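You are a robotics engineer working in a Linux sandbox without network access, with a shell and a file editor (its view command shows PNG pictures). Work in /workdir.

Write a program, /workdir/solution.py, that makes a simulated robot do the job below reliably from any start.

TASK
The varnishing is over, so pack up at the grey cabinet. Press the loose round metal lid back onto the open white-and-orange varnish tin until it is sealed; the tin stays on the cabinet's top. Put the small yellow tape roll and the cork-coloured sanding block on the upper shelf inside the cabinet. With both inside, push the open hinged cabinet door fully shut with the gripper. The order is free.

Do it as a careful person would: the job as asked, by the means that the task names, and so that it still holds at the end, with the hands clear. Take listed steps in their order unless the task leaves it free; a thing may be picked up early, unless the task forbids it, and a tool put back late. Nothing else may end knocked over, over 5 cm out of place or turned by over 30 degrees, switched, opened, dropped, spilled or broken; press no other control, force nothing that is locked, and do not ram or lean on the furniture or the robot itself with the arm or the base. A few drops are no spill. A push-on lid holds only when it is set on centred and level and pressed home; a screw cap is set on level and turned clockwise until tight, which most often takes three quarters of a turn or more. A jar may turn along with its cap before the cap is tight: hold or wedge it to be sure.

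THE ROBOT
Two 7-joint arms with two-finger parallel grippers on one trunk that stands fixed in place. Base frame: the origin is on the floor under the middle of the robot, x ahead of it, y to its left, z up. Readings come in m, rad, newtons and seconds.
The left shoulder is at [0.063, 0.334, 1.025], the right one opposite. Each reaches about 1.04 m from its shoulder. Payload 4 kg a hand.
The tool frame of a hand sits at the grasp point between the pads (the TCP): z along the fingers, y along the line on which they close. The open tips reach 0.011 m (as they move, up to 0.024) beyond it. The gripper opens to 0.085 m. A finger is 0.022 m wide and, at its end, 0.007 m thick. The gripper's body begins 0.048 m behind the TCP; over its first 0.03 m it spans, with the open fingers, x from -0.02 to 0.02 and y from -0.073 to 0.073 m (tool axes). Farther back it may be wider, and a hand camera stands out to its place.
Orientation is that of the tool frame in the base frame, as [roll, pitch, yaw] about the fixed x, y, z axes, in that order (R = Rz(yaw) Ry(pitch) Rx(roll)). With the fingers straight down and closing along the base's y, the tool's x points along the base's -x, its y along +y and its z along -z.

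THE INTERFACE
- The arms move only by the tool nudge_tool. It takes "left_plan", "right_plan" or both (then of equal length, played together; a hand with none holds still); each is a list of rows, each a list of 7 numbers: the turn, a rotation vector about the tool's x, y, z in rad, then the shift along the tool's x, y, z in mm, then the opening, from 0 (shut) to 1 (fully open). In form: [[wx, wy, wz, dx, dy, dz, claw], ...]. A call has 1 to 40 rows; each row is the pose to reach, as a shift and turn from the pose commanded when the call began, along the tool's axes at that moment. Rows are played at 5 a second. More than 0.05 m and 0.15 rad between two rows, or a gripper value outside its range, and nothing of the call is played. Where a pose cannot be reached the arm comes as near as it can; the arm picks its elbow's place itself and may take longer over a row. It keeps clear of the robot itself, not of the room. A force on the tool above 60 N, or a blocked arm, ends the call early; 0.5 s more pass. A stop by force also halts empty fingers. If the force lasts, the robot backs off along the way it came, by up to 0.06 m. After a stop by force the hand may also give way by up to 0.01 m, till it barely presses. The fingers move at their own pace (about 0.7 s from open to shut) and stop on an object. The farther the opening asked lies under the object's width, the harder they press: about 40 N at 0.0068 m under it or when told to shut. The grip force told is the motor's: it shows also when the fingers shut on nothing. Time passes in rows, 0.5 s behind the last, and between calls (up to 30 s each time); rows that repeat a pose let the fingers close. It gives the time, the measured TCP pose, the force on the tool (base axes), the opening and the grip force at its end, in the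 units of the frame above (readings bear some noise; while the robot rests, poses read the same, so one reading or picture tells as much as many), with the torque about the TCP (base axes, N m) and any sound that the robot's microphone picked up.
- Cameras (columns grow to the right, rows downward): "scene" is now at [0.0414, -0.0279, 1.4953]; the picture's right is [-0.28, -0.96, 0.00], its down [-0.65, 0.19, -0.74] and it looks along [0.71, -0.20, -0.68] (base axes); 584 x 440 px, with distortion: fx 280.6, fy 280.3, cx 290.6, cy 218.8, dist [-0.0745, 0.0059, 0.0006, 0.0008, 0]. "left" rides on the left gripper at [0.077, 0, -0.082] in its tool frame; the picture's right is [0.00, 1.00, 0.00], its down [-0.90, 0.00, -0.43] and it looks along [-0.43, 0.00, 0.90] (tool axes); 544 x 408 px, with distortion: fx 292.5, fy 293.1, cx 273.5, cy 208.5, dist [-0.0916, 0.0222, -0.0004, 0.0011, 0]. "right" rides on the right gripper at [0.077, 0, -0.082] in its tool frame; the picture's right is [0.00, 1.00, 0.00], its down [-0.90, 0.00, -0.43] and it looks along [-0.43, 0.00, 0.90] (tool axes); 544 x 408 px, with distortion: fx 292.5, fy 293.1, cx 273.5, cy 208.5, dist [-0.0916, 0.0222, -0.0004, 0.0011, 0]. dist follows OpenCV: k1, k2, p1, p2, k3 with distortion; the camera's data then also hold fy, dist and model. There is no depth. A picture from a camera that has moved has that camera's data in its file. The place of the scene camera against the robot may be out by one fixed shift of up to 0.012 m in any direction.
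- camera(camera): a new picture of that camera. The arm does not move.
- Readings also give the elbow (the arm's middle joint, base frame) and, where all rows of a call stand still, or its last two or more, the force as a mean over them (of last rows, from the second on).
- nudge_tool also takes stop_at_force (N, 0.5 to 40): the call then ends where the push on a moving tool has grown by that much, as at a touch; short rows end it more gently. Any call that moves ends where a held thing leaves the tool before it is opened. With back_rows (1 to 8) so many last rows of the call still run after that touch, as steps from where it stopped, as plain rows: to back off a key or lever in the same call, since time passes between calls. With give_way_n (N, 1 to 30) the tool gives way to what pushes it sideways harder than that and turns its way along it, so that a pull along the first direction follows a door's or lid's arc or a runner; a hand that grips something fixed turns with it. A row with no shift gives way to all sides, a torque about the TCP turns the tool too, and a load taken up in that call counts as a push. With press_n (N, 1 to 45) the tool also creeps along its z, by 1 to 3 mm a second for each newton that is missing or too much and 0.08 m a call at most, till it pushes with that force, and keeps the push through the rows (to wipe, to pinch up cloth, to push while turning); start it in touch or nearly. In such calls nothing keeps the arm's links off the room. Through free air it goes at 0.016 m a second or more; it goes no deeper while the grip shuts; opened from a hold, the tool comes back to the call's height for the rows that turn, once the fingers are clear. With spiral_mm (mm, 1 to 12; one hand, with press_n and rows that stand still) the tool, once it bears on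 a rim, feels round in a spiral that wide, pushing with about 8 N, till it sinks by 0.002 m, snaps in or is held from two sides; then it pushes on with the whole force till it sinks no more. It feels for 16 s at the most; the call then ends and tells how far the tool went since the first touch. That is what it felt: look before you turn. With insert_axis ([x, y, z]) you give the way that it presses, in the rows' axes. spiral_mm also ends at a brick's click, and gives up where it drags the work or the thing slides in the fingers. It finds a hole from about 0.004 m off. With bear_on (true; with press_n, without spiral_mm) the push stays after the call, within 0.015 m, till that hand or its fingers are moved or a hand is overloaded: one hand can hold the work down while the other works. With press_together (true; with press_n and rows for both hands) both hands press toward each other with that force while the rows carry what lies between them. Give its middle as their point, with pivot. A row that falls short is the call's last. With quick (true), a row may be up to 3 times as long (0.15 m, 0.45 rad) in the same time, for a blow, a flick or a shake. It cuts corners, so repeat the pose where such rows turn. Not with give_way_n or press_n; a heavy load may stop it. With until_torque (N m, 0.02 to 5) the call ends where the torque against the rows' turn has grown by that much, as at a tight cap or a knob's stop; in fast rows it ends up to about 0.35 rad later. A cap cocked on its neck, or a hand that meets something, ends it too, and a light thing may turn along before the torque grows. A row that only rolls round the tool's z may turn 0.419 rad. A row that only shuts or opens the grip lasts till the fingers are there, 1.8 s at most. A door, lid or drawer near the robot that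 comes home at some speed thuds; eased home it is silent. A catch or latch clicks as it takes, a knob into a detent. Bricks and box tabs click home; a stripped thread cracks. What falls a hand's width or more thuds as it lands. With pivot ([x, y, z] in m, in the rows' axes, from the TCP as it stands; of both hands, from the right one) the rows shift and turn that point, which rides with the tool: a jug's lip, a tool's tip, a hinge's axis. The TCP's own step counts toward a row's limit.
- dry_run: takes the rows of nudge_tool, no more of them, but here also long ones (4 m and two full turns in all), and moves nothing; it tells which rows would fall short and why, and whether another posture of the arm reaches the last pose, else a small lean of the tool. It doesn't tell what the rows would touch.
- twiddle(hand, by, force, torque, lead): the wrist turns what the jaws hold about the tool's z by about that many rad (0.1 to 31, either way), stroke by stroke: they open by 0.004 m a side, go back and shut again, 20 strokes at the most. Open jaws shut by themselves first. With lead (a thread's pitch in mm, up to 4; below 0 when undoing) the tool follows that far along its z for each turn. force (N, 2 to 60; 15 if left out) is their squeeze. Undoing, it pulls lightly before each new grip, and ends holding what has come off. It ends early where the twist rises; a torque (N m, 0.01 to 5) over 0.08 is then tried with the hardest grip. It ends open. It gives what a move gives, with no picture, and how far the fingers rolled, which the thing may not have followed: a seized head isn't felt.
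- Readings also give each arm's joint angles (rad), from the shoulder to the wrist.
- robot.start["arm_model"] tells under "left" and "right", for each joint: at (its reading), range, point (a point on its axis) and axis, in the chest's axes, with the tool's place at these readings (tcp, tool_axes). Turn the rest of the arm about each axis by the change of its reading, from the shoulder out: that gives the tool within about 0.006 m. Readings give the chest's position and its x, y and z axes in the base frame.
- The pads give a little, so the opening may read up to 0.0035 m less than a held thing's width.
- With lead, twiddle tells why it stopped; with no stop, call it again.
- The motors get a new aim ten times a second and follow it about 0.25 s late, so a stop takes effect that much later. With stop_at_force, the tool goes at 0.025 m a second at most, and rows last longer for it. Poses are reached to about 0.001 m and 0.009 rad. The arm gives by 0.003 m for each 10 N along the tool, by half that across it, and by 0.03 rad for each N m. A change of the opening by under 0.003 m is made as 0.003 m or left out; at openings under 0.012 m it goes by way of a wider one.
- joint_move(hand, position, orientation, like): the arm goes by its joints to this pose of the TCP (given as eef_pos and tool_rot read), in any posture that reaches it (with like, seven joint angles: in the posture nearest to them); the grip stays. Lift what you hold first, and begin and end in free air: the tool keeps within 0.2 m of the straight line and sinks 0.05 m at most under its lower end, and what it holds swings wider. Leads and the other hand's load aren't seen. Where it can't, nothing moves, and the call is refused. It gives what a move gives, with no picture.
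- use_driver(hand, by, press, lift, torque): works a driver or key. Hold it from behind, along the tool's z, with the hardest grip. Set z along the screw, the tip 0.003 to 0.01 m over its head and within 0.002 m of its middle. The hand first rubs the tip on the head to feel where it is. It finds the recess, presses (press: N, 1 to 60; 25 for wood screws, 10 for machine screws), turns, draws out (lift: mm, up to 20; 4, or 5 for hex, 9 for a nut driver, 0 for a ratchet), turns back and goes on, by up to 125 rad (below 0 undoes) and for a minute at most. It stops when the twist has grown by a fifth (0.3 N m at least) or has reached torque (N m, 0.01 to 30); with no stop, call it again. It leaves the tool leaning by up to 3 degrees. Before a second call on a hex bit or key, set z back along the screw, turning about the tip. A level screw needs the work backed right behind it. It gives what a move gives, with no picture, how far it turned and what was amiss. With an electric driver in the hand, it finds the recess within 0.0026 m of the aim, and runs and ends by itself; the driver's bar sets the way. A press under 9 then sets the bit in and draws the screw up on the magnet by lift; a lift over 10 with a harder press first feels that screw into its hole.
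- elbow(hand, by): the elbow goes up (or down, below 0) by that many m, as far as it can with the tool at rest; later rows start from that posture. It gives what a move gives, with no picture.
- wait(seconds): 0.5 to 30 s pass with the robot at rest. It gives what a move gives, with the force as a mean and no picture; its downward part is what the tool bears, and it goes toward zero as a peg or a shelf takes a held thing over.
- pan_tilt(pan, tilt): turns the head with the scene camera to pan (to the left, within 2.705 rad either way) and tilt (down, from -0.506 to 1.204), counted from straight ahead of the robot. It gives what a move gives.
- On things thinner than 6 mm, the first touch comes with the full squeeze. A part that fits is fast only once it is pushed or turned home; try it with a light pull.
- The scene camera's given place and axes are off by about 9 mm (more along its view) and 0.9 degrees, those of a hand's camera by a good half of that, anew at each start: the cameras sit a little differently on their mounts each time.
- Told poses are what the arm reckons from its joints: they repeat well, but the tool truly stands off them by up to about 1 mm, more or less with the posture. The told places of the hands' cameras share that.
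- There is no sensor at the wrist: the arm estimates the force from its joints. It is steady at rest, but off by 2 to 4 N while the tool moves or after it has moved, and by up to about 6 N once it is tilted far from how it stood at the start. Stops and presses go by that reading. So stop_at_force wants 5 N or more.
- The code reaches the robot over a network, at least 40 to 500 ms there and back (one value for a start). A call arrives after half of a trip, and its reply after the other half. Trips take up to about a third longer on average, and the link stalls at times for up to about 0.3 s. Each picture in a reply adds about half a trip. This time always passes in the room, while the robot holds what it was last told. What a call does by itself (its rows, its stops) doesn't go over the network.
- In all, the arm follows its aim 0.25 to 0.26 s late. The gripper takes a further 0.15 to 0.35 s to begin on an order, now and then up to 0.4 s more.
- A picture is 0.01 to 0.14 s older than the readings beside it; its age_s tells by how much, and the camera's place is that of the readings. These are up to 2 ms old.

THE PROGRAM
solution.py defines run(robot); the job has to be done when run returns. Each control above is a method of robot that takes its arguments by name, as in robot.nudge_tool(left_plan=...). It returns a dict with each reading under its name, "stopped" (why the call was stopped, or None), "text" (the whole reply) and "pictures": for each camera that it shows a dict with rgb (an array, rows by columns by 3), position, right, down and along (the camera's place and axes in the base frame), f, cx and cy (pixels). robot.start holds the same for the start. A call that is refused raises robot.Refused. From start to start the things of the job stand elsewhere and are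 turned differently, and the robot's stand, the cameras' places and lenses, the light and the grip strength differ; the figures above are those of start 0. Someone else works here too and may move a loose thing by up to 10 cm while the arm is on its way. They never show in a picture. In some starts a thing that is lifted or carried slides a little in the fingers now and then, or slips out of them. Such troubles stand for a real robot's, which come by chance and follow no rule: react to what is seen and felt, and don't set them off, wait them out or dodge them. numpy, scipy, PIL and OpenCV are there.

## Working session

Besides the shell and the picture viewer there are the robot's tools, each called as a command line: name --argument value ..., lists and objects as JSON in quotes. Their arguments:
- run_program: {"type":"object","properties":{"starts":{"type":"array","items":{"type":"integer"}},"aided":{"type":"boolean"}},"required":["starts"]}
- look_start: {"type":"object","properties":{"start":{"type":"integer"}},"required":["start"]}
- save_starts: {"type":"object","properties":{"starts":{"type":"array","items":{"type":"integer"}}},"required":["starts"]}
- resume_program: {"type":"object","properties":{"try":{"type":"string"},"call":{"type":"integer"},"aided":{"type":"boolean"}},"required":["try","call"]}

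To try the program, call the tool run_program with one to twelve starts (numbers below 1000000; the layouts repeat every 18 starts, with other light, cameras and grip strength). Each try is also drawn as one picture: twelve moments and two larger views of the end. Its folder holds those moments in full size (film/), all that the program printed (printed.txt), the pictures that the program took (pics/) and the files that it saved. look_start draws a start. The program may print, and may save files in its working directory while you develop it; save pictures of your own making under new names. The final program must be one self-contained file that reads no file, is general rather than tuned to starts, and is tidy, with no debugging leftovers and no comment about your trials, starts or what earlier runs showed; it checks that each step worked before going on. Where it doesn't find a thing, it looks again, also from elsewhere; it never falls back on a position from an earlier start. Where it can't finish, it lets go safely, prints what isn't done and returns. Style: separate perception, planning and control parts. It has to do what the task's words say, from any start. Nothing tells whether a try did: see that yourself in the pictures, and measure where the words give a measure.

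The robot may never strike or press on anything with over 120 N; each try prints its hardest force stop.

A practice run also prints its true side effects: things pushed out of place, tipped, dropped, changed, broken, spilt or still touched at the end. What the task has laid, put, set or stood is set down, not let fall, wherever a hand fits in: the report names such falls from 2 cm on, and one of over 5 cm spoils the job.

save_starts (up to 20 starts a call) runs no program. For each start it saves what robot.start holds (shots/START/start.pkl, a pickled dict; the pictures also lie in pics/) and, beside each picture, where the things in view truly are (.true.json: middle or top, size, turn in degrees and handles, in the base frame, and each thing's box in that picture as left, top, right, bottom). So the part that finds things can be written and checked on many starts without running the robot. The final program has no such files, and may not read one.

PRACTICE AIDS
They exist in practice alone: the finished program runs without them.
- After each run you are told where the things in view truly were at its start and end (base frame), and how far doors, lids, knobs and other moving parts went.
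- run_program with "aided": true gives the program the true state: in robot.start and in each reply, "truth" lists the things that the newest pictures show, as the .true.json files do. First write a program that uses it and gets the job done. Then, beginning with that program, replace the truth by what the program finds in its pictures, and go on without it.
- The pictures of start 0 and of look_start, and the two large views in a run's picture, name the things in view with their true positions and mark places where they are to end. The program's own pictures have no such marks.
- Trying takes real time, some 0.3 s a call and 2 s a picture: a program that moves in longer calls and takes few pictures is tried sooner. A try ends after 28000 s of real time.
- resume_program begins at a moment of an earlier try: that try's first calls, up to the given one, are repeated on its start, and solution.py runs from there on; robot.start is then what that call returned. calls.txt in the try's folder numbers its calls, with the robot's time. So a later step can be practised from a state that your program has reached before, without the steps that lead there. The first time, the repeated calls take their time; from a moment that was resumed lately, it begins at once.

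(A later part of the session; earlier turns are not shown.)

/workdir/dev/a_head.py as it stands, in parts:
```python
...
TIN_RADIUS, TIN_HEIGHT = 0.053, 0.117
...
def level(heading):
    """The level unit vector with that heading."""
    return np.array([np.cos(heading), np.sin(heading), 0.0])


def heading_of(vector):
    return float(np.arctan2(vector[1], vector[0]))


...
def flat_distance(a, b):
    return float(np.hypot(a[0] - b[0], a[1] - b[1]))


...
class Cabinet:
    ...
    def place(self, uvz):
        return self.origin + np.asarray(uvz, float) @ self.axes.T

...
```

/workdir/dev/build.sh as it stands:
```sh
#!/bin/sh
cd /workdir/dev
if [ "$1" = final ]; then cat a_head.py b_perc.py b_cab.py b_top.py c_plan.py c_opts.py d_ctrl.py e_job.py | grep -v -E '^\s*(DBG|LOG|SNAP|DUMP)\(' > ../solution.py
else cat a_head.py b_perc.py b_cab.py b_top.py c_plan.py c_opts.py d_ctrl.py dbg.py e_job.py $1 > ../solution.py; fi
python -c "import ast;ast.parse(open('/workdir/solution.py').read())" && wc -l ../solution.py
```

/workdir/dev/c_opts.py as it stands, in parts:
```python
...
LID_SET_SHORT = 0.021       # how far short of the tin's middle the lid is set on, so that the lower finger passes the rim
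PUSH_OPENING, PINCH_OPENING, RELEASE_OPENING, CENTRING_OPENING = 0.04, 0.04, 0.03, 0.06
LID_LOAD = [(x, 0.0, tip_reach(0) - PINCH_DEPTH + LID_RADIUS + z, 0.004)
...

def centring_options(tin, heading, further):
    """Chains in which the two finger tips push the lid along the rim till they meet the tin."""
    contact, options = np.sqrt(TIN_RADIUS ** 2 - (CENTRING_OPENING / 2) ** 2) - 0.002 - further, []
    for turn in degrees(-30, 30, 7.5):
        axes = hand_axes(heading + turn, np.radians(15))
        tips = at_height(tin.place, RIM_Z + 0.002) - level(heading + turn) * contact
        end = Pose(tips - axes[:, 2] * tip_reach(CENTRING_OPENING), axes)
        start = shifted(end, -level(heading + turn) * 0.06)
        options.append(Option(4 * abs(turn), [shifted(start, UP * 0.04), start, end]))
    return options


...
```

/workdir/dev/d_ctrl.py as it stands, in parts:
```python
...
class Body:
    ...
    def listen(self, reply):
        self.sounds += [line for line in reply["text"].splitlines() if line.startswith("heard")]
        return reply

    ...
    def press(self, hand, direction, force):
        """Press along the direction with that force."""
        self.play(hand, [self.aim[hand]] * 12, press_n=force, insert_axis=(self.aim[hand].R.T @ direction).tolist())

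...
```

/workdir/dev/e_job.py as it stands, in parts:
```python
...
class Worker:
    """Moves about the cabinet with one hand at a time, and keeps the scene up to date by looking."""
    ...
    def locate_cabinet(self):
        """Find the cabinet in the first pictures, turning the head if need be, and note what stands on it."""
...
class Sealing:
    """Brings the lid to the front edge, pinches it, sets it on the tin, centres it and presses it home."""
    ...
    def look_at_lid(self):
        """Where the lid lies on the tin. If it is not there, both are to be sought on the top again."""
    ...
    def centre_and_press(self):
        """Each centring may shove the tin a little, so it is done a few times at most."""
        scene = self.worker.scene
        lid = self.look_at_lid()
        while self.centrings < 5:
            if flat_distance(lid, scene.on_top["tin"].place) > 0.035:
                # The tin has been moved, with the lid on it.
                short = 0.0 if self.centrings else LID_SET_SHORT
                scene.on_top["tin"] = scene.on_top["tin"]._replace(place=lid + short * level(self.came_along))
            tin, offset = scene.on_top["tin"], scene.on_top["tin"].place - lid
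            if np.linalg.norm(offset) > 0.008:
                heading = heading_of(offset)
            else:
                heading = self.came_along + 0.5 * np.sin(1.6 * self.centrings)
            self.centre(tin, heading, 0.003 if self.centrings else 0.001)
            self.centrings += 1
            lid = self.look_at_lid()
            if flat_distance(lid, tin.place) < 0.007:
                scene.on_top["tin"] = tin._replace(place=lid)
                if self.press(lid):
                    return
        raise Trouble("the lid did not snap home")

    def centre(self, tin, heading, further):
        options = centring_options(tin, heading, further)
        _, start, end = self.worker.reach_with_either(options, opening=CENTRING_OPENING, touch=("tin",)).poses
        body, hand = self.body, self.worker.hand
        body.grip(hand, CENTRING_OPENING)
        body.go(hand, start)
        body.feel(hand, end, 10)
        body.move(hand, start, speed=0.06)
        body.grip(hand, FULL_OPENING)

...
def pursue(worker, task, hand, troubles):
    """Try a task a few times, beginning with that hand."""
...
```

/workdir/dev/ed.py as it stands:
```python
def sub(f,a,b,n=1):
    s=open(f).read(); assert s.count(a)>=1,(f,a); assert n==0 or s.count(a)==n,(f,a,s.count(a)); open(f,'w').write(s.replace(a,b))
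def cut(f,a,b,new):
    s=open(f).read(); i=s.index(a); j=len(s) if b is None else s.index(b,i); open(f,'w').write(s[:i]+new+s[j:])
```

```bash
cd /workdir/runs; for d in 015* 021* 022* 023*; do echo "$d $(grep -E '^lid on tin' $d/log.txt | tail -n +2 | sed -E 's/lid on tin \[[^]]*\] //; s/ +0\.117 *\] [0-9.]+//' | tr '\n' ' ') | $(grep -E 'feel<centre' $d/log.txt | sed -E 's/.*err/err/; s/ w 0.*(stopped)/ \1/' | cut -c1-90| tr '\n' ' ')"; done
```

```text
015_start36 [-0.0003 -0.0006  | err [-0.2  0.   0.5] 0.003 F [-0.7, 1.0, 1.3] w 0.0604 1.0  
015_start37 [0.     0.0004  | err [ 0.  -0.6  0.1] 0.007 F [-3.1, -2.0, 1.0] w 0.0605 0.6  
015_start38 [-0.0002 -0.0008  | err [-0.1 -0.2  0.4] 0.001 F [-0.7, 0.9, 0.2] w 0.0603 0.0  
015_start39 [-0.0005  0.0029  | err [ 0.3  0.4 -1. ] 0.004 F [-1.8, 0.8, -4.8] w 0.0603 0.0  
015_start40 [-0.      0.0004  | err [ 0.  -0.1  0.1] 0.006 F [-3.5, -2.2, 4.8] w 0.0604 0.2  
015_start41 [-0.0004  0.001  | err [0.2 0.2 0.2] 0.002 F [-4.4, 1.5, 1.9] w 0.06 0.1  
015_start42 [0.0004 0.0006  | err [ 0.1 -0.4 -0.3] 0.003 F [-3.7, -2.8, -0.7] w 0.0605 0.0  
015_start43 [0.0002 0.0009  | err [-0.5 -0.7 -0.3] 0.005 F [-2.0, -3.2, -2.8] w 0.0605 0.3  
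015_start44 [-0.0001  0.0002  | err [-0.6  0.   0.2] 0.004 F [1.9, -1.9, 2.5] w 0.0604 0.9  
015_start45 [-0.0013  0.0005  | err [-0.   0.1 -0.4] 0.004 F [1.3, -4.3, -0.8] w 0.06 0.3  
015_start46 [ 0.0001 -0.0011  | err [-0.  -0.4  0.1] 0.004 F [-3.8, 1.2, 3.3] w 0.0605 0.2  
015_start47 [0.0003 0.0001  | err [-0.3 -0.1  0.9] 0.002 F [-0.6, -0.4, 1.7] w 0.0609 0.7  
021_start38 [-0.     -0.0005  | err [ 0.  -0.  -0.4] 0.002 F [-1.9, 1.5, -0.1] w 0.0603 0.3  
021_start42 [-0.0003  0.0003  | err [-0.4  0.2  0.2] 0.003 F [-2.7, -1.3, 0.3] w 0.0605 0.7  
021_start43 [0.0013 0.0014  | err [ 0.5 -0.4 -0.1] 0.005 F [-2.3, -3.6, -0.4] w 0.0609 0.5  
021_start47 [-0.0004  0.0006  | err [-0.9  0.5 -0.6] 0.006 F [-0.1, -0.3, -0.2] w 0.0609 0.5  
021_start48 [ 0.0006 -0.0003  | err [-0.6  0.   0.6] 0.003 F [-2.8, -4.1, 0.1] w 0.0605 1.2  
021_start49 [-0.0002  0.0011  | err [-0.2  0.7  0.9] 0.003 F [0.5, -0.7, -0.1] w 0.0605 0.5  
021_start50 [-0.0004  0.0001  | err [-0.5 -0.8  0.3] 0.003 F [0.5, -2.9, -1.9] w 0.0608 1.0  
021_start51 [-0.0007  0.0008  | err [-0.5 -0.   0.7] 0.006 F [-3.1, -1.9, 0.9] w 0.0604 0.8  
021_start52 [-0.0002 -0.001  | err [ 0.9 -0.3  0. ] 0.003 F [0.4, 1.2, 1.5] w 0.0605 0.0  
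021_start53 [-0.001 -0.001  | err [-0.1  0.2  0.4] 0.004 F [-0.7, -0.8, 4.2] w 0.0605 0.3  
022_start38 [-0.0008  0.0006  | err [0.1 0.2 0.6] 0.005 F [-0.5, 1.1, 0.6] w 0.06 0.3  
022_start39 [ 0.0024 -0.0001  | err [-1.   0.4  0.1] 0.004 F [-0.8, -0.9, 1.7] w 0.0603 1.0  
022_start41 [-0.0005  0.0021  | err [0.2 0.4 0. ] 0.003 F [-0.1, 3.5, 4.7] w 0.0603 0.1  
022_start43 [-0.0025  0.0021  | err [-0.7 -0.3  0.4] 0.003 F [-3.1, -0.2, -0.5] w 0.0605 0.2  
022_start46 [-0.0004 -0.0007  | err [-0.3 -0.2  0.3] 0.004 F [-3.7, -1.0, 2.0] w 0.0605 0.3  
022_start47 [0.0011 0.0003  | err [-0.3  0.1  0.8] 0.005 F [-2.4, -2.3, 0.0] w 0.0603 0.8  
022_start50 [0.0009 0.0014  | err [-0.5  0.2  0.4] 0.005 F [-0.4, -0.8, -1.3] w 0.0608 1.1  
022_start51 [-0.0009  0.0005  | err [-0.3 -0.4  0.9] 0.006 F [-1.8, -2.8, 0.4] w 0.0604 0.8  
022_start52 [-0.001   0.0002  | err [ 0.3 -0.1 -0.3] 0.003 F [0.1, -1.0, -0.2] w 0.0605 0.2  
022_start53 [-0.0004 -0.  | err [-0.3  0.1  1.1] 0.004 F [-1.4, -1.5, 4.2] w 0.0598 0.6  
023_start54 [0.0013 0.0005  | err [ 0.7 -0.  -0.2] 0.001 F [-1.7, -3.3, -1.3] w 0.0605 0.1  
023_start55 [ 0.0005 -0.0002  | err [-0.5 -0.2 -0.4] 0.003 F [-3.7, 1.0, -1.4] w 0.0605 1.3  
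023_start56 [-0.0014  0.0005  | err [-0.2 -0.3 -0.1] 0.004 F [-1.5, 0.6, -1.0] w 0.06 0.5  
023_start57 [-0.0012  0.0007  | err [0.3 0.4 0.4] 0.003 F [-1.7, -0.9, 0.1] w 0.0605 0.5  
023_start58 [-0.0008  0.0024  | err [-0.3 -0.6  0.2] 0.003 F [-4.1, 0.1, -2.3] w 0.0605 0.3  
023_start59 [-0.0002 -0.0002  | err [-0.  -0.4 -0.6] 0.005 F [-2.3, -2.3, -1.0] w 0.0605 1.1  
023_start60 [-0.0017 -0.0016  | err [-0.2 -0.1 -0.5] 0.002 F [-1.6, -1.6, 1.6] w 0.0601 0.0  
023_start61 [-0.0003  0.0028  | err [0.2 0.4 0.1] 0.002 F [-1.8, 0.8, -5.3] w 0.0603 0.1  
023_start62 [-0.0008 -0.001  | err [-0.6 -0.2  1.1] 0.004 F [-1.1, 1.2, 0.1] w 0.0608 0.8  
023_start63 [-0.0012  0.0006  | err [-0.2 -0.2 -0.3] 0.003 F [-1.2, -0.6, 3.0] w 0.0599 0.4  
023_start64 [ 0.0008 -0.0003  | err [-0.2 -0.5 -0.4] 0.003 F [-0.1, 4.9, 1.5] w 0.0601 0.1  
023_start65 [-0.0002 -0.0013  | err [-0.3 -0.2  0.3] 0.002 F [1.4, 0.0, 1.5] w 0.0603 0.2  
```

```bash
cd /workdir/dev; cat > x2.py <<'EOF'

def _exp(self):
    w=self.worker; scene=w.scene; rb=self.body.robot
    def truth():
        r=rb.camera(camera=w.hand); self.body.listen(r)
        t={x['name'][:3]:np.array(x['centre'][:2]) for x in r['truth'] if x['name'] in('lid','wood varnish tin')}
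        return t.get('lid',np.nan)-t.get('woo',np.nan), t.get('woo')
    lid=self.look_at_lid(); tin=scene.on_top['tin']; heading=heading_of(tin.place-lid)
    print('set on',truth(),'tin est',tin.place)
    for further in (-0.011,-0.008,-0.006,-0.005,-0.004,-0.003,-0.002,0.0,0.002):
        self.centre(tin,heading,further)
        lid=self.look_at_lid(); before=truth()[0]
        ok=self.press(lid)
        print('further',further,'seen',((lid-tin.place)*1000).round(1)[:2],'true',before*1000,round(float(np.linalg.norm(before))*1000,1),'after',truth()[0]*1000,'snap',ok)
        if ok: return
Sealing.centre_and_press=_exp
def run(robot):
    worker=Worker(robot); worker.locate_cabinet()
    pursue(worker,Sealing(worker),'right',(Trouble,robot.Refused))
EOF
./build.sh x2.py
```

```text
2095 ../solution.py
```

run_program --starts '[56,60,59,63]' --aided true

```text
start 56: the program ran to its end; ended at 417 s after 185 calls; force stops 0; side effects: none; picture: runs/026_start56/film.png
truly, at the start (base frame, m): wood varnish tin middle [0.653, 0.077, 0.958], turned 8.0 degrees; insulating tape middle [0.57, 0.219, 0.909], turned 132.0 degrees; top grey cabinet shelf top [0.626, 0.272, 0.482], turned -45.0 degrees; sanding block middle [0.398, 0.34, 0.915], turned -43.0 degrees; right grey cabinet door middle [0.598, -0.28, 0.47], turned to 100.0 degrees (shut 0.0, open 105.0); lid middle [0.44, 0.211, 0.902], turned -45.0 degrees; dustpan middle [0.539, 0.48, 0.932], turned -45.0 degrees
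truly, at the end (base frame, m): wood varnish tin middle [0.653, 0.077, 0.958], turned 8.0 degrees; insulating tape middle [0.57, 0.219, 0.909], turned 132.0 degrees; sanding block middle [0.398, 0.34, 0.915], turned -43.0 degrees; right grey cabinet door middle [0.598, -0.28, 0.47], turned to 100.0 degrees (shut 0.0, open 105.0); lid middle [0.649, 0.075, 1.019], turned -60.0 degrees; ear defenders middle [0.8, 0.204, 0.941], turned 35.0 degrees; dustpan middle [0.539, 0.48, 0.932], turned -45.0 degrees
truly, parts that move: right grey cabinet door turns from 0 (shut) to 105 (open) degrees: 100 at the start, 100 to 100 on the way, 100 at the end; left grey cabinet door turns from 0 (shut) to 105 (open) degrees: 0 at the start, 0 to 0 on the way, 0 at the end
set on (array([-0.018, -0.01 ]), array([0.653, 0.077])) tin est [0.6518 0.0771 0.9   ]
further -0.011 seen [-11.5  -5.6] true [-12.  -5.] 13.0 after [-12.  -5.] snap False
further -0.008 seen [-8.5 -4.2] true [-9. -4.] 9.8 after [-9. -4.] snap False
further -0.006 seen [-6.8 -2.8] true [-7. -3.] 7.6 after [-8. -2.] snap False
further -0.005 seen [-6.5 -2.2] true [-7. -2.] 7.3 after [-7. -2.] snap False
further -0.004 seen [-5.2 -2.2] true [-6. -2.] 6.3 after [-5. -2.] snap False
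further -0.003 seen [-3.8 -1.9] true [-5. -2.] 5.4 after [-4. -2.] snap True

start 60: the program ran to its end; ended at 297 s after 124 calls; force stops 0; side effects: none; picture: runs/026_start60/film.png
truly, at the start (base frame, m): wood varnish tin middle [0.781, -0.01, 0.958], turned -7.0 degrees; insulating tape middle [0.803, 0.153, 0.909], turned 176.0 degrees; top grey cabinet shelf top [0.885, 0.0, 0.482], turned -90.0 degrees; sanding block middle [0.768, 0.325, 0.915], turned 34.0 degrees; right grey cabinet door middle [0.475, -0.371, 0.47], turned to 100.0 degrees (shut 0.0, open 105.0)
truly, at the end (base frame, m): wood varnish tin middle [0.782, -0.01, 0.958], turned -7.0 degrees; insulating tape middle [0.803, 0.153, 0.909], turned 176.0 degrees; top grey cabinet shelf top [0.885, 0.0, 0.482], turned -90.0 degrees; sanding block middle [0.768, 0.325, 0.915], turned 34.0 degrees; right grey cabinet door middle [0.475, -0.371, 0.47], turned to 100.0 degrees (shut 0.0, open 105.0); lid middle [0.778, -0.01, 1.019], turned -102.0 degrees; ear defenders middle [0.96, -0.131, 0.941], turned -10.0 degrees; dustpan middle [0.97, 0.249, 0.932], turned -90.0 degrees
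truly, parts that move: right grey cabinet door turns from 0 (shut) to 105 (open) degrees: 100 at the start, 100 to 100 on the way, 100 at the end; left grey cabinet door turns from 0 (shut) to 105 (open) degrees: 0 at the start, 0 to 0 on the way, 0 at the end
set on (array([-0.021,  0.004]), array([ 0.781, -0.01 ])) tin est [ 0.7793 -0.0125  0.9   ]
further -0.011 seen [-13.3  -1. ] true [-13.  -1.] 13.0 after [-9.  0.] snap False
further -0.008 seen [-8.  -0.2] true [-9.  0.] 9.0 after [-5.  0.] snap False
further -0.006 seen [-3.7  0.1] true [-5.  0.] 5.0 after [-4.  0.] snap True

start 59: the program ran to its end; ended at 350 s after 146 calls; force stops 0; side effects: none; picture: runs/026_start59/film.png
truly, at the start (base frame, m): wood varnish tin middle [0.739, 0.018, 0.958], turned 160.0 degrees; insulating tape middle [0.566, 0.194, 0.909], turned 39.0 degrees; top grey cabinet shelf top [0.626, 0.272, 0.482], turned -45.0 degrees; sanding block middle [0.391, 0.383, 0.915], turned -34.0 degrees; right grey cabinet door middle [0.598, -0.28, 0.47], turned to 100.0 degrees (shut 0.0, open 105.0); lid middle [0.431, 0.22, 0.902], turned -45.0 degrees
truly, at the end (base frame, m): wood varnish tin middle [0.739, 0.017, 0.958], turned 160.0 degrees; insulating tape middle [0.566, 0.194, 0.909], turned 39.0 degrees; sanding block middle [0.391, 0.383, 0.915], turned -34.0 degrees; right grey cabinet door middle [0.598, -0.28, 0.47], turned to 100.0 degrees (shut 0.0, open 105.0); lid middle [0.737, 0.015, 1.019], turned -62.0 degrees; ear defenders middle [0.791, 0.213, 0.941], turned 35.0 degrees
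truly, parts that move: right grey cabinet door turns from 0 (shut) to 105 (open) degrees: 100 at the start, 100 to 100 on the way, 100 at the end; left grey cabinet door turns from 0 (shut) to 105 (open) degrees: 0 at the start, 0 to 0 on the way, 0 at the end
set on (array([-0.019, -0.01 ]), array([0.739, 0.018])) tin est [0.7384 0.0185 0.9   ]
further -0.011 seen [-10.5  -3.1] true [-10.  -4.] 10.8 after [-9. -5.] snap False
further -0.008 seen [-8.4 -2.5] true [-8. -3.] 8.5 after [-6. -4.] snap False
further -0.006 seen [-5.7 -1.8] true [-5. -3.] 5.8 after [-4. -2.] snap False
further -0.005 seen [-3.8 -2.2] true [-3. -2.] 3.6 after [-2. -2.] snap True

start 63: the program ran to its end; ended at 255 s after 107 calls; force stops 0; side effects: none; picture: runs/026_start63/film.png
truly, at the start (base frame, m): wood varnish tin middle [0.803, 0.001, 0.958], turned -82.0 degrees; insulating tape middle [0.713, 0.095, 0.909], turned -165.0 degrees; top grey cabinet shelf top [0.697, 0.343, 0.482], turned -45.0 degrees; sanding block middle [0.407, 0.474, 0.915], turned -49.0 degrees; right grey cabinet door middle [0.668, -0.209, 0.47], turned to 100.0 degrees (shut 0.0, open 105.0); lid middle [0.542, 0.25, 0.902], turned -45.0 degrees; dustpan middle [0.641, 0.519, 0.932], turned -45.0 degrees
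truly, at the end (base frame, m): wood varnish tin middle [0.806, 0.003, 0.958], turned -82.0 degrees; insulating tape middle [0.713, 0.095, 0.909], turned -165.0 degrees; sanding block middle [0.407, 0.474, 0.915], turned -49.0 degrees; right grey cabinet door middle [0.668, -0.209, 0.47], turned to 100.0 degrees (shut 0.0, open 105.0); lid middle [0.804, 0.005, 1.019], turned -78.0 degrees; ear defenders middle [0.902, 0.243, 0.941], turned 35.0 degrees
truly, parts that move: right grey cabinet door turns from 0 (shut) to 105 (open) degrees: 100 at the start, 100 to 100 on the way, 100 at the end
set on (array([-0.021, -0.005]), array([0.803, 0.001])) tin est [0.8017 0.0018 0.9   ]
further -0.011 seen [-12.4  -2.2] true [-12.  -2.] 12.2 after [-8. -1.] snap False
further -0.008 seen [-7.5 -0.8] true [-8. -1.] 8.1 after [-5.  0.] snap False
further -0.006 seen [-3.1  1.6] true [-5.  0.] 5.0 after [-2.  2.] snap True
```

```bash
cd /workdir/runs; for s in 60 63 56; do echo == $s; grep -E '(press|feel|rise)<press<' 026_start$s/log.txt | cut -c1-190 | tail -16; done; ls 023_start60 023_start60/film
```

```text
== 60
   . r 193.7 feel<press<_exp [ 0.7632 -0.0143  1.0459] err [-0.5  0.3  7.1] 0.008 F [-1.2, -0.1, 1.3] w 0.0 13.1 stopped in row 9 (right hand): force; 
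   . r 196.7 press<press<_exp<run [ 0.7628 -0.0145  1.0451] err [-0.4 -0.2 -0.8] 0.023 F [-6.7, -4.1, 25.7] w 0.0 13.0 
   . r 200.2 press<press<_exp<run [ 0.7632 -0.0144  1.0456] err [ 0.  -0.1 -0.3] 0.036 F [-1.0, -0.7, 2.7] w 0.0 12.8 stopped in row 12 (right hand): the arm was blocked; the commanded pose 
   . r 203.8 press<press<_exp<run [ 0.7641 -0.0142  1.0454] err [ 0.9  0.2 -0.2] 0.054 F [-1.8, -0.5, 3.2] w 0.0 13.2 stopped in row 12 (right hand): the arm was blocked; the commanded pose 
   . r 205.4 rise<press<_exp [ 0.766  -0.0138  1.1279] err [ 1.9  0.4 -2.5] 0.002 F [-0.3, 0.3, 0.0] w 0.0 18.0 
   . r 239.7 feel<press<_exp [ 0.7611 -0.0167  1.0443] err [0.1 0.7 7.9] 0.008 F [-0.6, 0.0, 0.6] w 0.0 18.6 stopped in row 9 (right hand): force; 
   . r 242.7 press<press<_exp<run [ 0.7605 -0.0171  1.043 ] err [-0.6 -0.4 -1.3] 0.033 F [-8.2, -1.6, 25.8] w 0.0 13.6 
   . r 246.3 press<press<_exp<run [ 0.7611 -0.0176  1.0433] err [ 0.6 -0.5  0.3] 0.016 F [-1.9, 0.3, 2.7] w 0.0 13.1 stopped in row 12 (right hand): the arm was blocked; the commanded pose i
   . r 249.8 press<press<_exp<run [ 0.7623 -0.0173  1.0422] err [ 1.2  0.3 -1.1] 0.066 F [-2.5, 0.6, 3.3] w 0.0 13.1 stopped in row 12 (right hand): the arm was blocked; the commanded pose i
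   . r 251.2 rise<press<_exp [ 0.7632 -0.0172  1.1255] err [ 0.9  0.1 -1.7] 0.003 F [-2.0, -1.1, 0.5] w 0.0 18.7 
   . r 283.4 feel<press<_exp [ 0.7694 -0.0153  1.0459] err [0.2 0.  7.9] 0.005 F [-1.6, 1.0, 1.0] w 0.0 18.2 stopped in row 9 (right hand): force; 
   . r 286.4 press<press<_exp<run [ 0.7689 -0.0157  1.0447] err [-0.5 -0.4 -1.2] 0.03 F [-8.3, -1.5, 26.3] w 0.0 12.9 
   . r 289.5 press<press<_exp<run [ 0.7688 -0.0158  1.0445] err [-0.1 -0.1 -0.2] 0.011 F [-10.9, -2.3, 35.3] w 0.0 13.0 
   . r 293.0 press<press<_exp<run [ 0.7692 -0.0157  1.045 ] err [0.3 0.  0.3] 0.023 F [-2.4, -0.2, 3.0] w 0.0 13.5 stopped in row 12 (right hand): the arm was blocked; the commanded pose is 
   . r 294.4 rise<press<_exp [ 0.7702 -0.0161  1.1285] err [ 1.  -0.4 -1.5] 0.003 F [-1.0, -0.9, 0.8] w 0.0 18.3 heard: snap
== 63
   . r 151.9 feel<press<_exp [ 0.7833 -0.0031  1.0458] err [0.4 0.2 7.8] 0.006 F [-0.5, 0.2, 2.6] w 0.0 29.4 stopped in row 7 (right hand): force; 
   . r 154.9 press<press<_exp<run [ 0.7827 -0.0029  1.045 ] err [-0.6  0.2 -0.8] 0.037 F [-7.1, -4.2, 26.1] w 0.0 26.4 
   . r 158.4 press<press<_exp<run [ 0.7833 -0.003   1.0456] err [ 0.6 -0.1  0.6] 0.014 F [-0.4, -0.7, 3.9] w 0.0 26.4 stopped in row 12 (right hand): the arm was blocked; the commanded pose 
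   . r 162.0 press<press<_exp<run [ 0.7853 -0.0021  1.0447] err [ 2.   0.9 -0.9] 0.065 F [0.2, -0.8, 4.9] w 0.0 27.1 stopped in row 12 (right hand): the arm was blocked; the commanded pose i
   . r 163.4 rise<press<_exp [ 0.7857 -0.0021  1.1289] err [ 0.4  0.  -0.8] 0.004 F [0.5, -0.3, 0.9] w 0.0 29.1 
   . r 196.3 feel<press<_exp [ 0.7877 -0.0017  1.046 ] err [-0.1  0.2  8. ] 0.004 F [0.6, 0.1, 2.7] w 0.0 27.1 stopped in row 9 (right hand): force; 
   . r 199.3 press<press<_exp<run [ 0.7871 -0.002   1.045 ] err [-0.6 -0.3 -1. ] 0.033 F [-5.6, -4.0, 25.6] w 0.0 27.0 
   . r 202.9 press<press<_exp<run [ 0.7879 -0.0018  1.0454] err [0.8 0.2 0.4] 0.016 F [0.3, -1.5, 4.8] w 0.0 27.3 stopped in row 12 (right hand): the arm was blocked; the commanded pose is n
   . r 206.4 press<press<_exp<run [ 0.7892 -0.0009  1.0449] err [ 1.3  0.9 -0.5] 0.063 F [-1.6, -0.7, 3.6] w 0.0 26.6 stopped in row 12 (right hand): the arm was blocked; the commanded pose 
   . r 207.9 rise<press<_exp [ 0.79   -0.0011  1.1277] err [ 0.8 -0.2 -2.2] 0.004 F [0.1, -0.2, 1.7] w 0.0 29.8 
   . r 240.4 feel<press<_exp [0.7919 0.0006 1.0459] err [-0.3  0.2  7.9] 0.005 F [-1.0, -0.6, 5.6] w 0.0 27.0 stopped in row 9 (right hand): force; 
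   . r 243.5 press<press<_exp<run [0.7919 0.0008 1.0451] err [ 0.   0.2 -0.8] 0.033 F [-5.4, -2.9, 26.2] w 0.0 26.5 
   . r 247.0 press<press<_exp<run [0.7924 0.0011 1.0455] err [0.5 0.3 0.4] 0.014 F [0.6, 1.2, 4.2] w 0.0 26.9 stopped in row 12 (right hand): the arm was blocked; the commanded pose is now t
   . r 250.6 press<press<_exp<run [0.7933 0.0018 1.0449] err [ 0.9  0.7 -0.6] 0.063 F [-1.8, -0.6, 6.9] w 0.0 27.5 stopped in row 12 (right hand): the arm was blocked; the commanded pose is 
   . r 252.2 rise<press<_exp [0.794  0.0021 1.1285] err [ 0.7  0.3 -1.4] 0.002 F [0.8, -0.1, 1.0] w 0.0 29.6 heard: snap
== 56
   . l 279.1 rise<press<_exp [0.6484 0.0734 1.099 ] err [  2.2   0.3 -32.6] 0.026 F [0.8, -0.5, 1.0] w 0.0 17.1 
   . l 314.0 feel<press<_exp [0.6471 0.0737 1.0473] err [-0.1 -0.3  8.5] 0.004 F [0.8, -0.9, 2.2] w 0.0 15.6 stopped in row 8 (left hand): force; 
   . l 316.9 press<press<_exp<run [0.6469 0.0738 1.0466] err [-0.2  0.1 -0.7] 0.018 F [-2.1, 2.1, 26.4] w 0.0 10.5 
   . l 319.9 press<press<_exp<run [0.6467 0.0738 1.0465] err [-0.4  0.1 -0.8] 0.024 F [-3.4, 3.4, 35.1] w 0.0 10.4 
   . l 322.9 press<press<_exp<run [0.6466 0.0737 1.0464] err [-0.5  0.  -0.9] 0.029 F [-4.7, 4.8, 42.6] w 0.0 11.2 
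   . l 324.2 rise<press<_exp [0.649  0.0728 1.0993] err [  2.4  -0.9 -32.1] 0.031 F [-0.7, -1.1, 0.5] w 0.0 15.2 
   . l 359.2 feel<press<_exp [0.6489 0.0744 1.0475] err [0.4 0.4 8.7] 0.002 F [-0.4, -1.1, 3.2] w 0.0 17.2 stopped in row 8 (left hand): force; 
   . l 362.2 press<press<_exp<run [0.6485 0.0741 1.0466] err [-0.4 -0.3 -0.9] 0.018 F [-3.8, 2.7, 25.5] w 0.0 11.0 
   . l 365.1 press<press<_exp<run [0.6484 0.074  1.0465] err [-0.5 -0.4 -1. ] 0.023 F [-4.5, 4.0, 34.4] w 0.0 11.7 
   . l 368.1 press<press<_exp<run [0.6484 0.0739 1.0464] err [-0.5 -0.5 -1.1] 0.03 F [-5.9, 5.4, 43.1] w 0.0 11.1 
   . l 369.4 rise<press<_exp [0.6507 0.0727 1.1001] err [  2.3  -1.2 -31.3] 0.031 F [0.9, 0.2, 1.6] w 0.0 16.9 
   . l 404.1 feel<press<_exp [0.6458 0.0764 1.0474] err [0.1 0.2 8.6] 0.004 F [0.6, -1.7, 2.5] w 0.0 10.8 stopped in row 8 (left hand): force; 
   . l 407.1 press<press<_exp<run [0.6451 0.0761 1.0466] err [-0.7 -0.3 -0.8] 0.022 F [-3.2, 2.9, 25.5] w 0.0 10.9 
   . l 410.1 press<press<_exp<run [0.6451 0.076  1.0465] err [-0.7 -0.4 -0.9] 0.029 F [-5.6, 5.0, 34.3] w 0.0 11.0 
   . l 413.0 press<press<_exp<run [0.645  0.0758 1.0464] err [-0.1 -0.2 -0.1] 0.009 F [-7.0, 6.6, 43.4] w 0.0 11.0 
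   . l 414.4 rise<press<_exp [0.6473 0.0758 1.0998] err [  2.2  -0.2 -31.7] 0.03 F [-0.8, -0.7, 1.3] w 0.0 17.5 heard: snap
023_start60:
calls.txt
dump1.pkl
film
film.png
log.txt
pics
printed.txt
solution.py

023_start60/film:
00_0s.png
01_25s.png
02_53s.png
03_87s.png
04_104s.png
05_146s.png
06_185s.png
07_229s.png
08_273s.png
09_342s.png
10_401s.png
11_459s.png
```

```bash
cd /workdir/dev; python - <<'EOF'
from ed import sub
sub('c_opts.py','''def centring_options(tin, heading, further):
    """Chains in which the two finger tips push the lid along the rim till they meet the tin."""
    contact, options = np.sqrt(TIN_RADIUS ** 2 - (CENTRING_OPENING / 2) ** 2) - 0.002 - further, []
''','''def centring_options(tin, heading):
    """Chains in which the two finger tips push the lid along the rim till they meet the tin, and a little further."""
    contact, options = np.sqrt(TIN_RADIUS ** 2 - (CENTRING_OPENING / 2) ** 2) - 0.002 - CENTRING_SHOVE, []
''')
sub('c_opts.py','''PUSH_OPENING, PINCH_OPENING,''','''CENTRING_SHOVE = 0.004      # how far the tin is shoved along with the lid, so that both are sure to lie against the fingers
PUSH_OPENING, PINCH_OPENING,''')
sub('e_job.py','''            self.centre(tin, heading, 0.003 if self.centrings else 0.001)
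''','''            self.centre(tin, heading)
''')
sub('e_job.py','''            if flat_distance(lid, tin.place) < 0.007:
''','''            if flat_distance(lid, tin.place + CENTRING_SHOVE * level(heading)) < 0.007:
''')
sub('e_job.py','def centre(self, tin, heading, further):','def centre(self, tin, heading):')
sub('e_job.py','centring_options(tin, heading, further)','centring_options(tin, heading)')
sub('e_job.py','"""Each centring may shove the tin a little, so','"""Each centring shoves the tin a little, so')
EOF
cat > x2.py <<'EOF'

_press=Sealing.press
def _p(self,place):
    r=self.body.robot.camera(camera=self.worker.hand); self.body.listen(r)
    t={x['name'][:3]:np.array(x['centre'][:2]) for x in r['truth'] if x['name'] in('lid','wood varnish tin')}
    print(self.worker.hand,'true offset',1000*(t.get('lid',np.nan)-t.get('woo',np.nan)),'lid est err',(1000*(place[:2]-t.get('lid',np.nan))).round(1))
    n=len(self.body.sounds); ok=_press(self,place); print(ok,self.body.sounds); return ok
Sealing.press=_p
def run(robot):
    worker=Worker(robot); worker.locate_cabinet()
    pursue(worker,Sealing(worker),'right',(Trouble,robot.Refused))
EOF
./build.sh x2.py
```

```text
2088 ../solution.py
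```

run_program --starts '[60,58,61,39,43,54,64,57]' --aided true

```text
start 60: the program ran to its end; ended at 202 s after 81 calls; force stops 0; side effects: none; picture: runs/027_start60/film.png
truly, at the start (base frame, m): wood varnish tin middle [0.781, -0.01, 0.958], turned -7.0 degrees; insulating tape middle [0.803, 0.153, 0.909], turned 176.0 degrees; top grey cabinet shelf top [0.885, 0.0, 0.482], turned -90.0 degrees; sanding block middle [0.768, 0.325, 0.915], turned 34.0 degrees; right grey cabinet door middle [0.475, -0.371, 0.47], turned to 100.0 degrees (shut 0.0, open 105.0)
truly, at the end (base frame, m): wood varnish tin middle [0.783, -0.011, 0.958], turned -7.0 degrees; insulating tape middle [0.803, 0.153, 0.909], turned 176.0 degrees; top grey cabinet shelf top [0.885, 0.0, 0.482], turned -90.0 degrees; sanding block middle [0.768, 0.325, 0.915], turned 34.0 degrees; right grey cabinet door middle [0.475, -0.371, 0.47], turned to 100.0 degrees (shut 0.0, open 105.0); lid middle [0.783, -0.011, 1.019], turned -102.0 degrees; ear defenders middle [0.96, -0.131, 0.941], turned -10.0 degrees; dustpan middle [0.97, 0.249, 0.932], turned -90.0 degrees
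truly, parts that move: right grey cabinet door turns from 0 (shut) to 105 (open) degrees: 100 at the start, 100 to 100 on the way, 100 at the end; left grey cabinet door turns from 0 (shut) to 105 (open) degrees: 0 at the start, 0 to 0 on the way, 0 at the end
right true offset [-1. -2.] lid est err [-1.5 -2.1]
True ['heard: snap']

start 58: the program ran to its end; ended at 196 s after 78 calls; force stops 0; side effects: none; picture: runs/027_start58/film.png
truly, at the start (base frame, m): wood varnish tin middle [0.66, 0.054, 0.958], turned 55.0 degrees; insulating tape middle [0.697, 0.317, 0.909], turned -75.0 degrees; top grey cabinet shelf top [0.626, 0.272, 0.482], turned -45.0 degrees; sanding block middle [0.331, 0.29, 0.915], turned 124.0 degrees; right grey cabinet door middle [0.598, -0.28, 0.47], turned to 100.0 degrees (shut 0.0, open 105.0); lid middle [0.45, 0.2, 0.902], turned -45.0 degrees; dustpan middle [0.55, 0.469, 0.932], turned -45.0 degrees
truly, at the end (base frame, m): wood varnish tin middle [0.662, 0.055, 0.958], turned 55.0 degrees; insulating tape middle [0.697, 0.317, 0.909], turned -75.0 degrees; sanding block middle [0.331, 0.29, 0.915], turned 124.0 degrees; right grey cabinet door middle [0.598, -0.28, 0.47], turned to 100.0 degrees (shut 0.0, open 105.0); lid middle [0.662, 0.056, 1.019], turned -49.0 degrees; ear defenders middle [0.811, 0.193, 0.941], turned 35.0 degrees; dustpan middle [0.55, 0.469, 0.932], turned -45.0 degrees
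truly, parts that move: right grey cabinet door turns from 0 (shut) to 105 (open) degrees: 100 at the start, 100 to 100 on the way, 100 at the end; left grey cabinet door turns from 0 (shut) to 105 (open) degrees: 0 at the start, 0 to 0 on the way, 0 at the end
left true offset [0. 1.] lid est err [-2.1  2.1]
True ['heard: snap']

start 61: the program ran to its end; ended at 191 s after 78 calls; force stops 0; side effects: none; picture: runs/027_start61/film.png
truly, at the start (base frame, m): wood varnish tin middle [0.655, 0.098, 0.958], turned 43.0 degrees; insulating tape middle [0.735, 0.339, 0.909], turned 50.0 degrees; top grey cabinet shelf top [0.626, 0.272, 0.482], turned -45.0 degrees; sanding block middle [0.402, 0.296, 0.915], turned 31.0 degrees; right grey cabinet door middle [0.598, -0.28, 0.47], turned to 100.0 degrees (shut 0.0, open 105.0); lid middle [0.463, 0.187, 0.902], turned -45.0 degrees
truly, at the end (base frame, m): wood varnish tin middle [0.656, 0.098, 0.958], turned 42.0 degrees; insulating tape middle [0.735, 0.339, 0.909], turned 50.0 degrees; sanding block middle [0.402, 0.296, 0.915], turned 31.0 degrees; right grey cabinet door middle [0.598, -0.28, 0.47], turned to 100.0 degrees (shut 0.0, open 105.0); lid middle [0.656, 0.098, 1.019], turned -52.0 degrees; ear defenders middle [0.824, 0.18, 0.941], turned 35.0 degrees; dustpan middle [0.562, 0.456, 0.932], turned -45.0 degrees
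truly, parts that move: right grey cabinet door turns from 0 (shut) to 105 (open) degrees: 100 at the start, 100 to 100 on the way, 100 at the end
left true offset [1. 0.] lid est err [-1.6  2.3]
True ['heard: snap']

start 39: the program ran to its end; ended at 119 s after 53 calls; force stops 0; side effects: none; picture: runs/027_start39/film.png
truly, at the start (base frame, m): wood varnish tin middle [0.73, -0.431, 0.958], turned -126.0 degrees; insulating tape middle [0.929, -0.306, 0.909], turned 1.0 degrees; top grey cabinet shelf top [0.835, -0.35, 0.482], turned -90.0 degrees; sanding block middle [0.682, -0.083, 0.915], turned -172.0 degrees; right grey cabinet door middle [0.425, -0.721, 0.47], turned to 100.0 degrees (shut 0.0, open 105.0); lid middle [0.66, -0.201, 0.902], turned -90.0 degrees
truly, at the end (base frame, m): wood varnish tin middle [0.73, -0.431, 0.958], turned -126.0 degrees; insulating tape middle [0.929, -0.306, 0.909], turned 1.0 degrees; sanding block middle [0.682, -0.083, 0.915], turned -172.0 degrees; right grey cabinet door middle [0.425, -0.721, 0.47], turned to 100.0 degrees (shut 0.0, open 105.0); lid middle [0.66, -0.201, 0.902], turned -90.0 degrees
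truly, parts that move: right grey cabinet door turns from 0 (shut) to 105 (open) degrees: 100 at the start, 100 to 100 on the way, 100 at the end
To get the lid pressed onto the tin: the lid was not found.

start 43: the program ran to its end; ended at 212 s after 77 calls; force stops 0; side effects: none; picture: runs/027_start43/film.png
truly, at the start (base frame, m): wood varnish tin middle [0.655, 0.098, 0.958], turned 43.0 degrees; insulating tape middle [0.735, 0.339, 0.909], turned 50.0 degrees; top grey cabinet shelf top [0.626, 0.272, 0.482], turned -45.0 degrees; sanding block middle [0.402, 0.296, 0.915], turned 31.0 degrees; right grey cabinet door middle [0.598, -0.28, 0.47], turned to 100.0 degrees (shut 0.0, open 105.0); lid middle [0.463, 0.187, 0.902], turned -45.0 degrees
truly, at the end (base frame, m): wood varnish tin middle [0.657, 0.098, 0.958], turned 42.0 degrees; insulating tape middle [0.735, 0.339, 0.909], turned 50.0 degrees; sanding block middle [0.402, 0.296, 0.915], turned 31.0 degrees; right grey cabinet door middle [0.598, -0.28, 0.47], turned to 100.0 degrees (shut 0.0, open 105.0); lid middle [0.657, 0.098, 1.019], turned -64.0 degrees; ear defenders middle [0.824, 0.18, 0.941], turned 35.0 degrees; dustpan middle [0.562, 0.456, 0.932], turned -45.0 degrees
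truly, parts that move: right grey cabinet door turns from 0 (shut) to 105 (open) degrees: 100 at the start, 100 to 100 on the way, 100 at the end
left true offset [ 1. -1.] lid est err [-1.5  3.5]
True ['heard: snap']

start 54: the program ran to its end; ended at 185 s after 69 calls; force stops 0; side effects: none; picture: runs/027_start54/film.png
truly, at the start (base frame, m): wood varnish tin middle [0.726, -0.083, 0.958], turned -153.0 degrees; insulating tape middle [0.921, -0.055, 0.909], turned 48.0 degrees; top grey cabinet shelf top [0.885, 0.0, 0.482], turned -90.0 degrees; sanding block middle [0.725, 0.286, 0.915], turned -143.0 degrees; right grey cabinet door middle [0.475, -0.371, 0.47], turned to 100.0 degrees (shut 0.0, open 105.0); lid middle [0.71, 0.041, 0.902], turned -90.0 degrees
truly, at the end (base frame, m): wood varnish tin middle [0.729, -0.085, 0.958], turned -153.0 degrees; insulating tape middle [0.921, -0.055, 0.909], turned 48.0 degrees; top grey cabinet shelf top [0.885, 0.0, 0.482], turned -90.0 degrees; sanding block middle [0.725, 0.286, 0.915], turned -143.0 degrees; right grey cabinet door middle [0.475, -0.371, 0.47], turned to 100.0 degrees (shut 0.0, open 105.0); lid middle [0.729, -0.085, 1.019], turned -101.0 degrees; ear defenders middle [0.96, -0.219, 0.941], turned -10.0 degrees; dustpan middle [0.97, 0.161, 0.932], turned -90.0 degrees
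truly, parts that move: right grey cabinet door turns from 0 (shut) to 105 (open) degrees: 100 at the start, 100 to 100 on the way, 100 at the end
right true offset [0. 3.] lid est err [-0.6 -0.5]
True ['heard: snap']

start 64: the program ran to its end; ended at 223 s after 91 calls; force stops 0; side effects: none; picture: runs/027_start64/film.png
truly, at the start (base frame, m): wood varnish tin middle [0.858, -0.091, 0.958], turned -96.0 degrees; insulating tape middle [0.907, 0.078, 0.909], turned -116.0 degrees; top grey cabinet shelf top [0.985, 0.0, 0.482], turned -90.0 degrees; sanding block middle [0.817, 0.278, 0.915], turned 150.0 degrees; right grey cabinet door middle [0.575, -0.371, 0.47], turned to 100.0 degrees (shut 0.0, open 105.0)
truly, at the end (base frame, m): wood varnish tin middle [0.86, -0.092, 0.958], turned -97.0 degrees; insulating tape middle [0.907, 0.078, 0.909], turned -116.0 degrees; top grey cabinet shelf top [0.985, 0.0, 0.482], turned -90.0 degrees; right grey cabinet door middle [0.575, -0.371, 0.47], turned to 100.0 degrees (shut 0.0, open 105.0); lid middle [0.86, -0.092, 1.019], turned -105.0 degrees; ear defenders middle [1.06, -0.217, 0.941], turned -10.0 degrees; dustpan middle [1.07, 0.163, 0.932], turned -90.0 degrees
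truly, parts that move: right grey cabinet door turns from 0 (shut) to 105 (open) degrees: 100 at the start, 100 to 100 on the way, 100 at the end; left grey cabinet door turns from 0 (shut) to 105 (open) degrees: 0 at the start, 0 to 0 on the way, 0 at the end
left true offset [0. 1.] lid est err [-2.   0.5]
True ['heard: snap']

start 57: the program ran to its end; ended at 163 s after 66 calls; force stops 0; side effects: none; picture: runs/027_start57/film.png
truly, at the start (base frame, m): wood varnish tin middle [0.73, -0.431, 0.958], turned -126.0 degrees; insulating tape middle [0.929, -0.306, 0.909], turned 1.0 degrees; top grey cabinet shelf top [0.835, -0.35, 0.482], turned -90.0 degrees; sanding block middle [0.682, -0.083, 0.915], turned -172.0 degrees; right grey cabinet door middle [0.425, -0.721, 0.47], turned to 100.0 degrees (shut 0.0, open 105.0); lid middle [0.66, -0.201, 0.902], turned -90.0 degrees
truly, at the end (base frame, m): wood varnish tin middle [0.731, -0.432, 0.958], turned -127.0 degrees; insulating tape middle [0.929, -0.306, 0.909], turned 1.0 degrees; sanding block middle [0.682, -0.083, 0.915], turned -172.0 degrees; right grey cabinet door middle [0.425, -0.721, 0.47], turned to 100.0 degrees (shut 0.0, open 105.0); lid middle [0.731, -0.432, 1.019], turned -115.0 degrees; ear defenders middle [0.91, -0.461, 0.941], turned -10.0 degrees; dustpan middle [0.92, -0.081, 0.932], turned -90.0 degrees
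truly, parts that move: right grey cabinet door turns from 0 (shut) to 105 (open) degrees: 100 at the start, 100 to 100 on the way, 100 at the end; left grey cabinet door turns from 0 (shut) to 105 (open) degrees: 0 at the start, 0 to 0 on the way, 0 at the end
right true offset [0. 0.] lid est err [-1.1  0.3]
True ['heard: snap']
```

```bash
cd /workdir/runs; head -4 024_start60/printed.txt | cut -c1-420; echo; grep -i -B3 -A6 snap 009_start2/printed.txt | cut -c1-300 | head -40; echo; for s in 60 58 54 57; do echo == $s; grep -E '(press|feel|rise)<press<' 027_start$s/log.txt | cut -c1-190 | tail -16; done; echo == 59;  grep -E '(press|feel|rise)<press<' 026_start59/log.txt | cut -c1-190 | tail -4
```

```text
start [('wood varnish tin', [0.781, -0.01, 0.958], {'yaw': -7.0, 'tilt': 0, 'foot_top_z': [0.9, 1.017]}), ('lid', [0.779, -0.012, 1.019], {'yaw': -104.0, 'tilt': 0, 'foot_top_z': [1.017, 1.02]})] [ 0.77   -0.0159  1.0585] [ 0.5825  0.2623 -0.7693] [-0.5, 0.1, 1.1] []
    ["right joints allow a turn about the tool's z of: [0.349, -6.109]"]
feel [('wood varnish tin', [0.781, -0.01, 0.958], {'yaw': -7.0, 'tilt': 0, 'foot_top_z': [0.9, 1.017]}), ('lid', [0.779, -0.012, 1.019], {'yaw': -104.0, 'tilt': 0, 'foot_top_z': [1.017, 1.02]})] [ 0.7696 -0.016   1.0458] [ 0.5885  0.2639 -0.7642] [-1.6, -1.1, 1.1] ['heard: snap']
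    ["right joints allow a turn about the tool's z of: [0.524, -6.109]", 'heard: snap', "stopped in row 9 (right hand): the force on the tool changed by as much as was asked; the commanded pose now lies on the row's line, as far along as the tool got"]

   . r 80.8 [0.6546 0.0782 1.0475] err [-0.1 -0.  -0.3] 0.004 F [-0.1, -0.3, 2.2] w 0.0 25.3 
   . r 84.0 [0.6541 0.0783 1.0467] err [-0.6  0.1 -1.1] 0.012 F [-0.7, -1.3, 14.8] w 0.0 21.1 
press 15 []
   . r 87.1 [0.6537 0.0788 1.0472] err [-1.   0.6 -0.6] 0.021 F [-2.7, -1.5, 25.3] w 0.0 20.5 heard: snap
press 25 []
   . r 90.3 [0.6535 0.0787 1.0469] err [-1.2  0.5 -0.9] 0.03 F [-4.6, -3.0, 34.8] w 0.0 20.8 
press 35 []
   . r 93.9 [0.6539 0.0786 1.0475] err [-0.8  0.4 -0.3] 0.04 F [-1.7, 0.7, 3.8] w 0.0 20.7 stops so far: 1 | stopped in row 12 (right hand): the arm was blocked; the commanded pose is now the measured one
press 45 []
TRUTH lid [0.653, 0.077, 1.019] tilt 0 [1.018, 1.021] -70.0 {}

== 60
   . r 195.3 feel<press<_p [ 0.7778 -0.0159  1.046 ] err [-0.4  0.2  7.2] 0.004 F [-1.1, -1.6, 3.3] w 0.0 18.3 stopped in row 9 (right hand): force; 
   . r 198.3 press<press<_p<centre_and_pr [ 0.7778 -0.0146  1.0456] err [ 0.   1.3 -0.4] 0.039 F [-4.7, -1.8, 26.3] w 0.0 13.4 heard: snap
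   . r 199.8 rise<press<_p [ 0.7811 -0.0147  1.1006] err [  3.3  -0.1 -30. ] 0.038 F [0.0, 0.0, -0.6] w 0.0 18.6 
== 58
   . l 189.8 feel<press<_p [0.6579 0.0594 1.0464] err [0.3 0.3 7.6] 0.004 F [-2.1, 2.4, -0.2] w 0.0 10.3 heard: snap | stopped in row 8 (left hand): force; 
   . l 192.8 press<press<_p<centre_and_pr [0.6576 0.0592 1.0458] err [-0.3 -0.2 -0.6] 0.025 F [-7.4, 7.7, 26.5] w 0.0 10.2 
   . l 194.3 rise<press<_p [0.6567 0.059  1.1084] err [ -1.2  -0.4 -23. ] 0.002 F [-0.2, 0.7, -1.9] w 0.0 15.8 
== 54
   . r 177.4 feel<press<_p [ 0.7304 -0.0825  1.0473] err [ 0.  -0.8  8.5] 0.002 F [-1.2, -1.3, 0.2] w 0.0 19.3 heard: snap | stopped in row 8 (right hand): force; 
   . r 180.7 press<press<_p<centre_and_pr [ 0.7299 -0.0821  1.0467] err [-0.5  0.4 -0.6] 0.024 F [-6.6, -3.9, 25.7] w 0.0 19.2 
   . r 182.5 rise<press<_p [ 0.73   -0.0818  1.1052] err [ -0.4   0.7 -27.1] 0.002 F [0.0, -1.3, -1.3] w 0.0 22.2 
== 57
   . r 155.8 feel<press<_p [ 0.7318 -0.432   1.046 ] err [-0.2  0.   7.2] 0.003 F [0.0, 0.7, 2.4] w 0.0 14.7 stopped in row 9 (right hand): force; 
   . r 159.0 press<press<_p<centre_and_pr [ 0.7311 -0.4323  1.0458] err [-0.7 -0.3 -0.2] 0.021 F [-4.1, 2.2, 25.9] w 0.0 15.2 heard: snap
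   . r 160.7 rise<press<_p [ 0.7315 -0.4327  1.1099] err [ -0.3  -0.7 -21.1] 0.0 F [0.6, 0.3, 1.3] w 0.0 18.5 
== 59
   . l 339.4 press<press<_exp<run [0.7288 0.02   1.045 ] err [-0.5  0.  -0.5] 0.032 F [-5.4, 4.7, 26.1] w 0.0 20.5 
   . l 342.6 press<press<_exp<run [0.7286 0.0199 1.0448] err [-0.2 -0.1 -0.2] 0.012 F [-8.0, 6.5, 35.5] w 0.0 20.9 
   . l 346.2 press<press<_exp<run [0.7293 0.0201 1.0454] err [0.5 0.1 0.4] 0.023 F [-1.2, 0.5, 1.9] w 0.0 21.1 stopped in row 12 (left hand): the arm was blocked; the commanded pose is now t
   . l 347.9 rise<press<_exp [0.7291 0.0194 1.1285] err [-0.2 -0.7 -1.9] 0.002 F [-1.6, 1.3, 0.5] w 0.0 24.6 heard: snap
```

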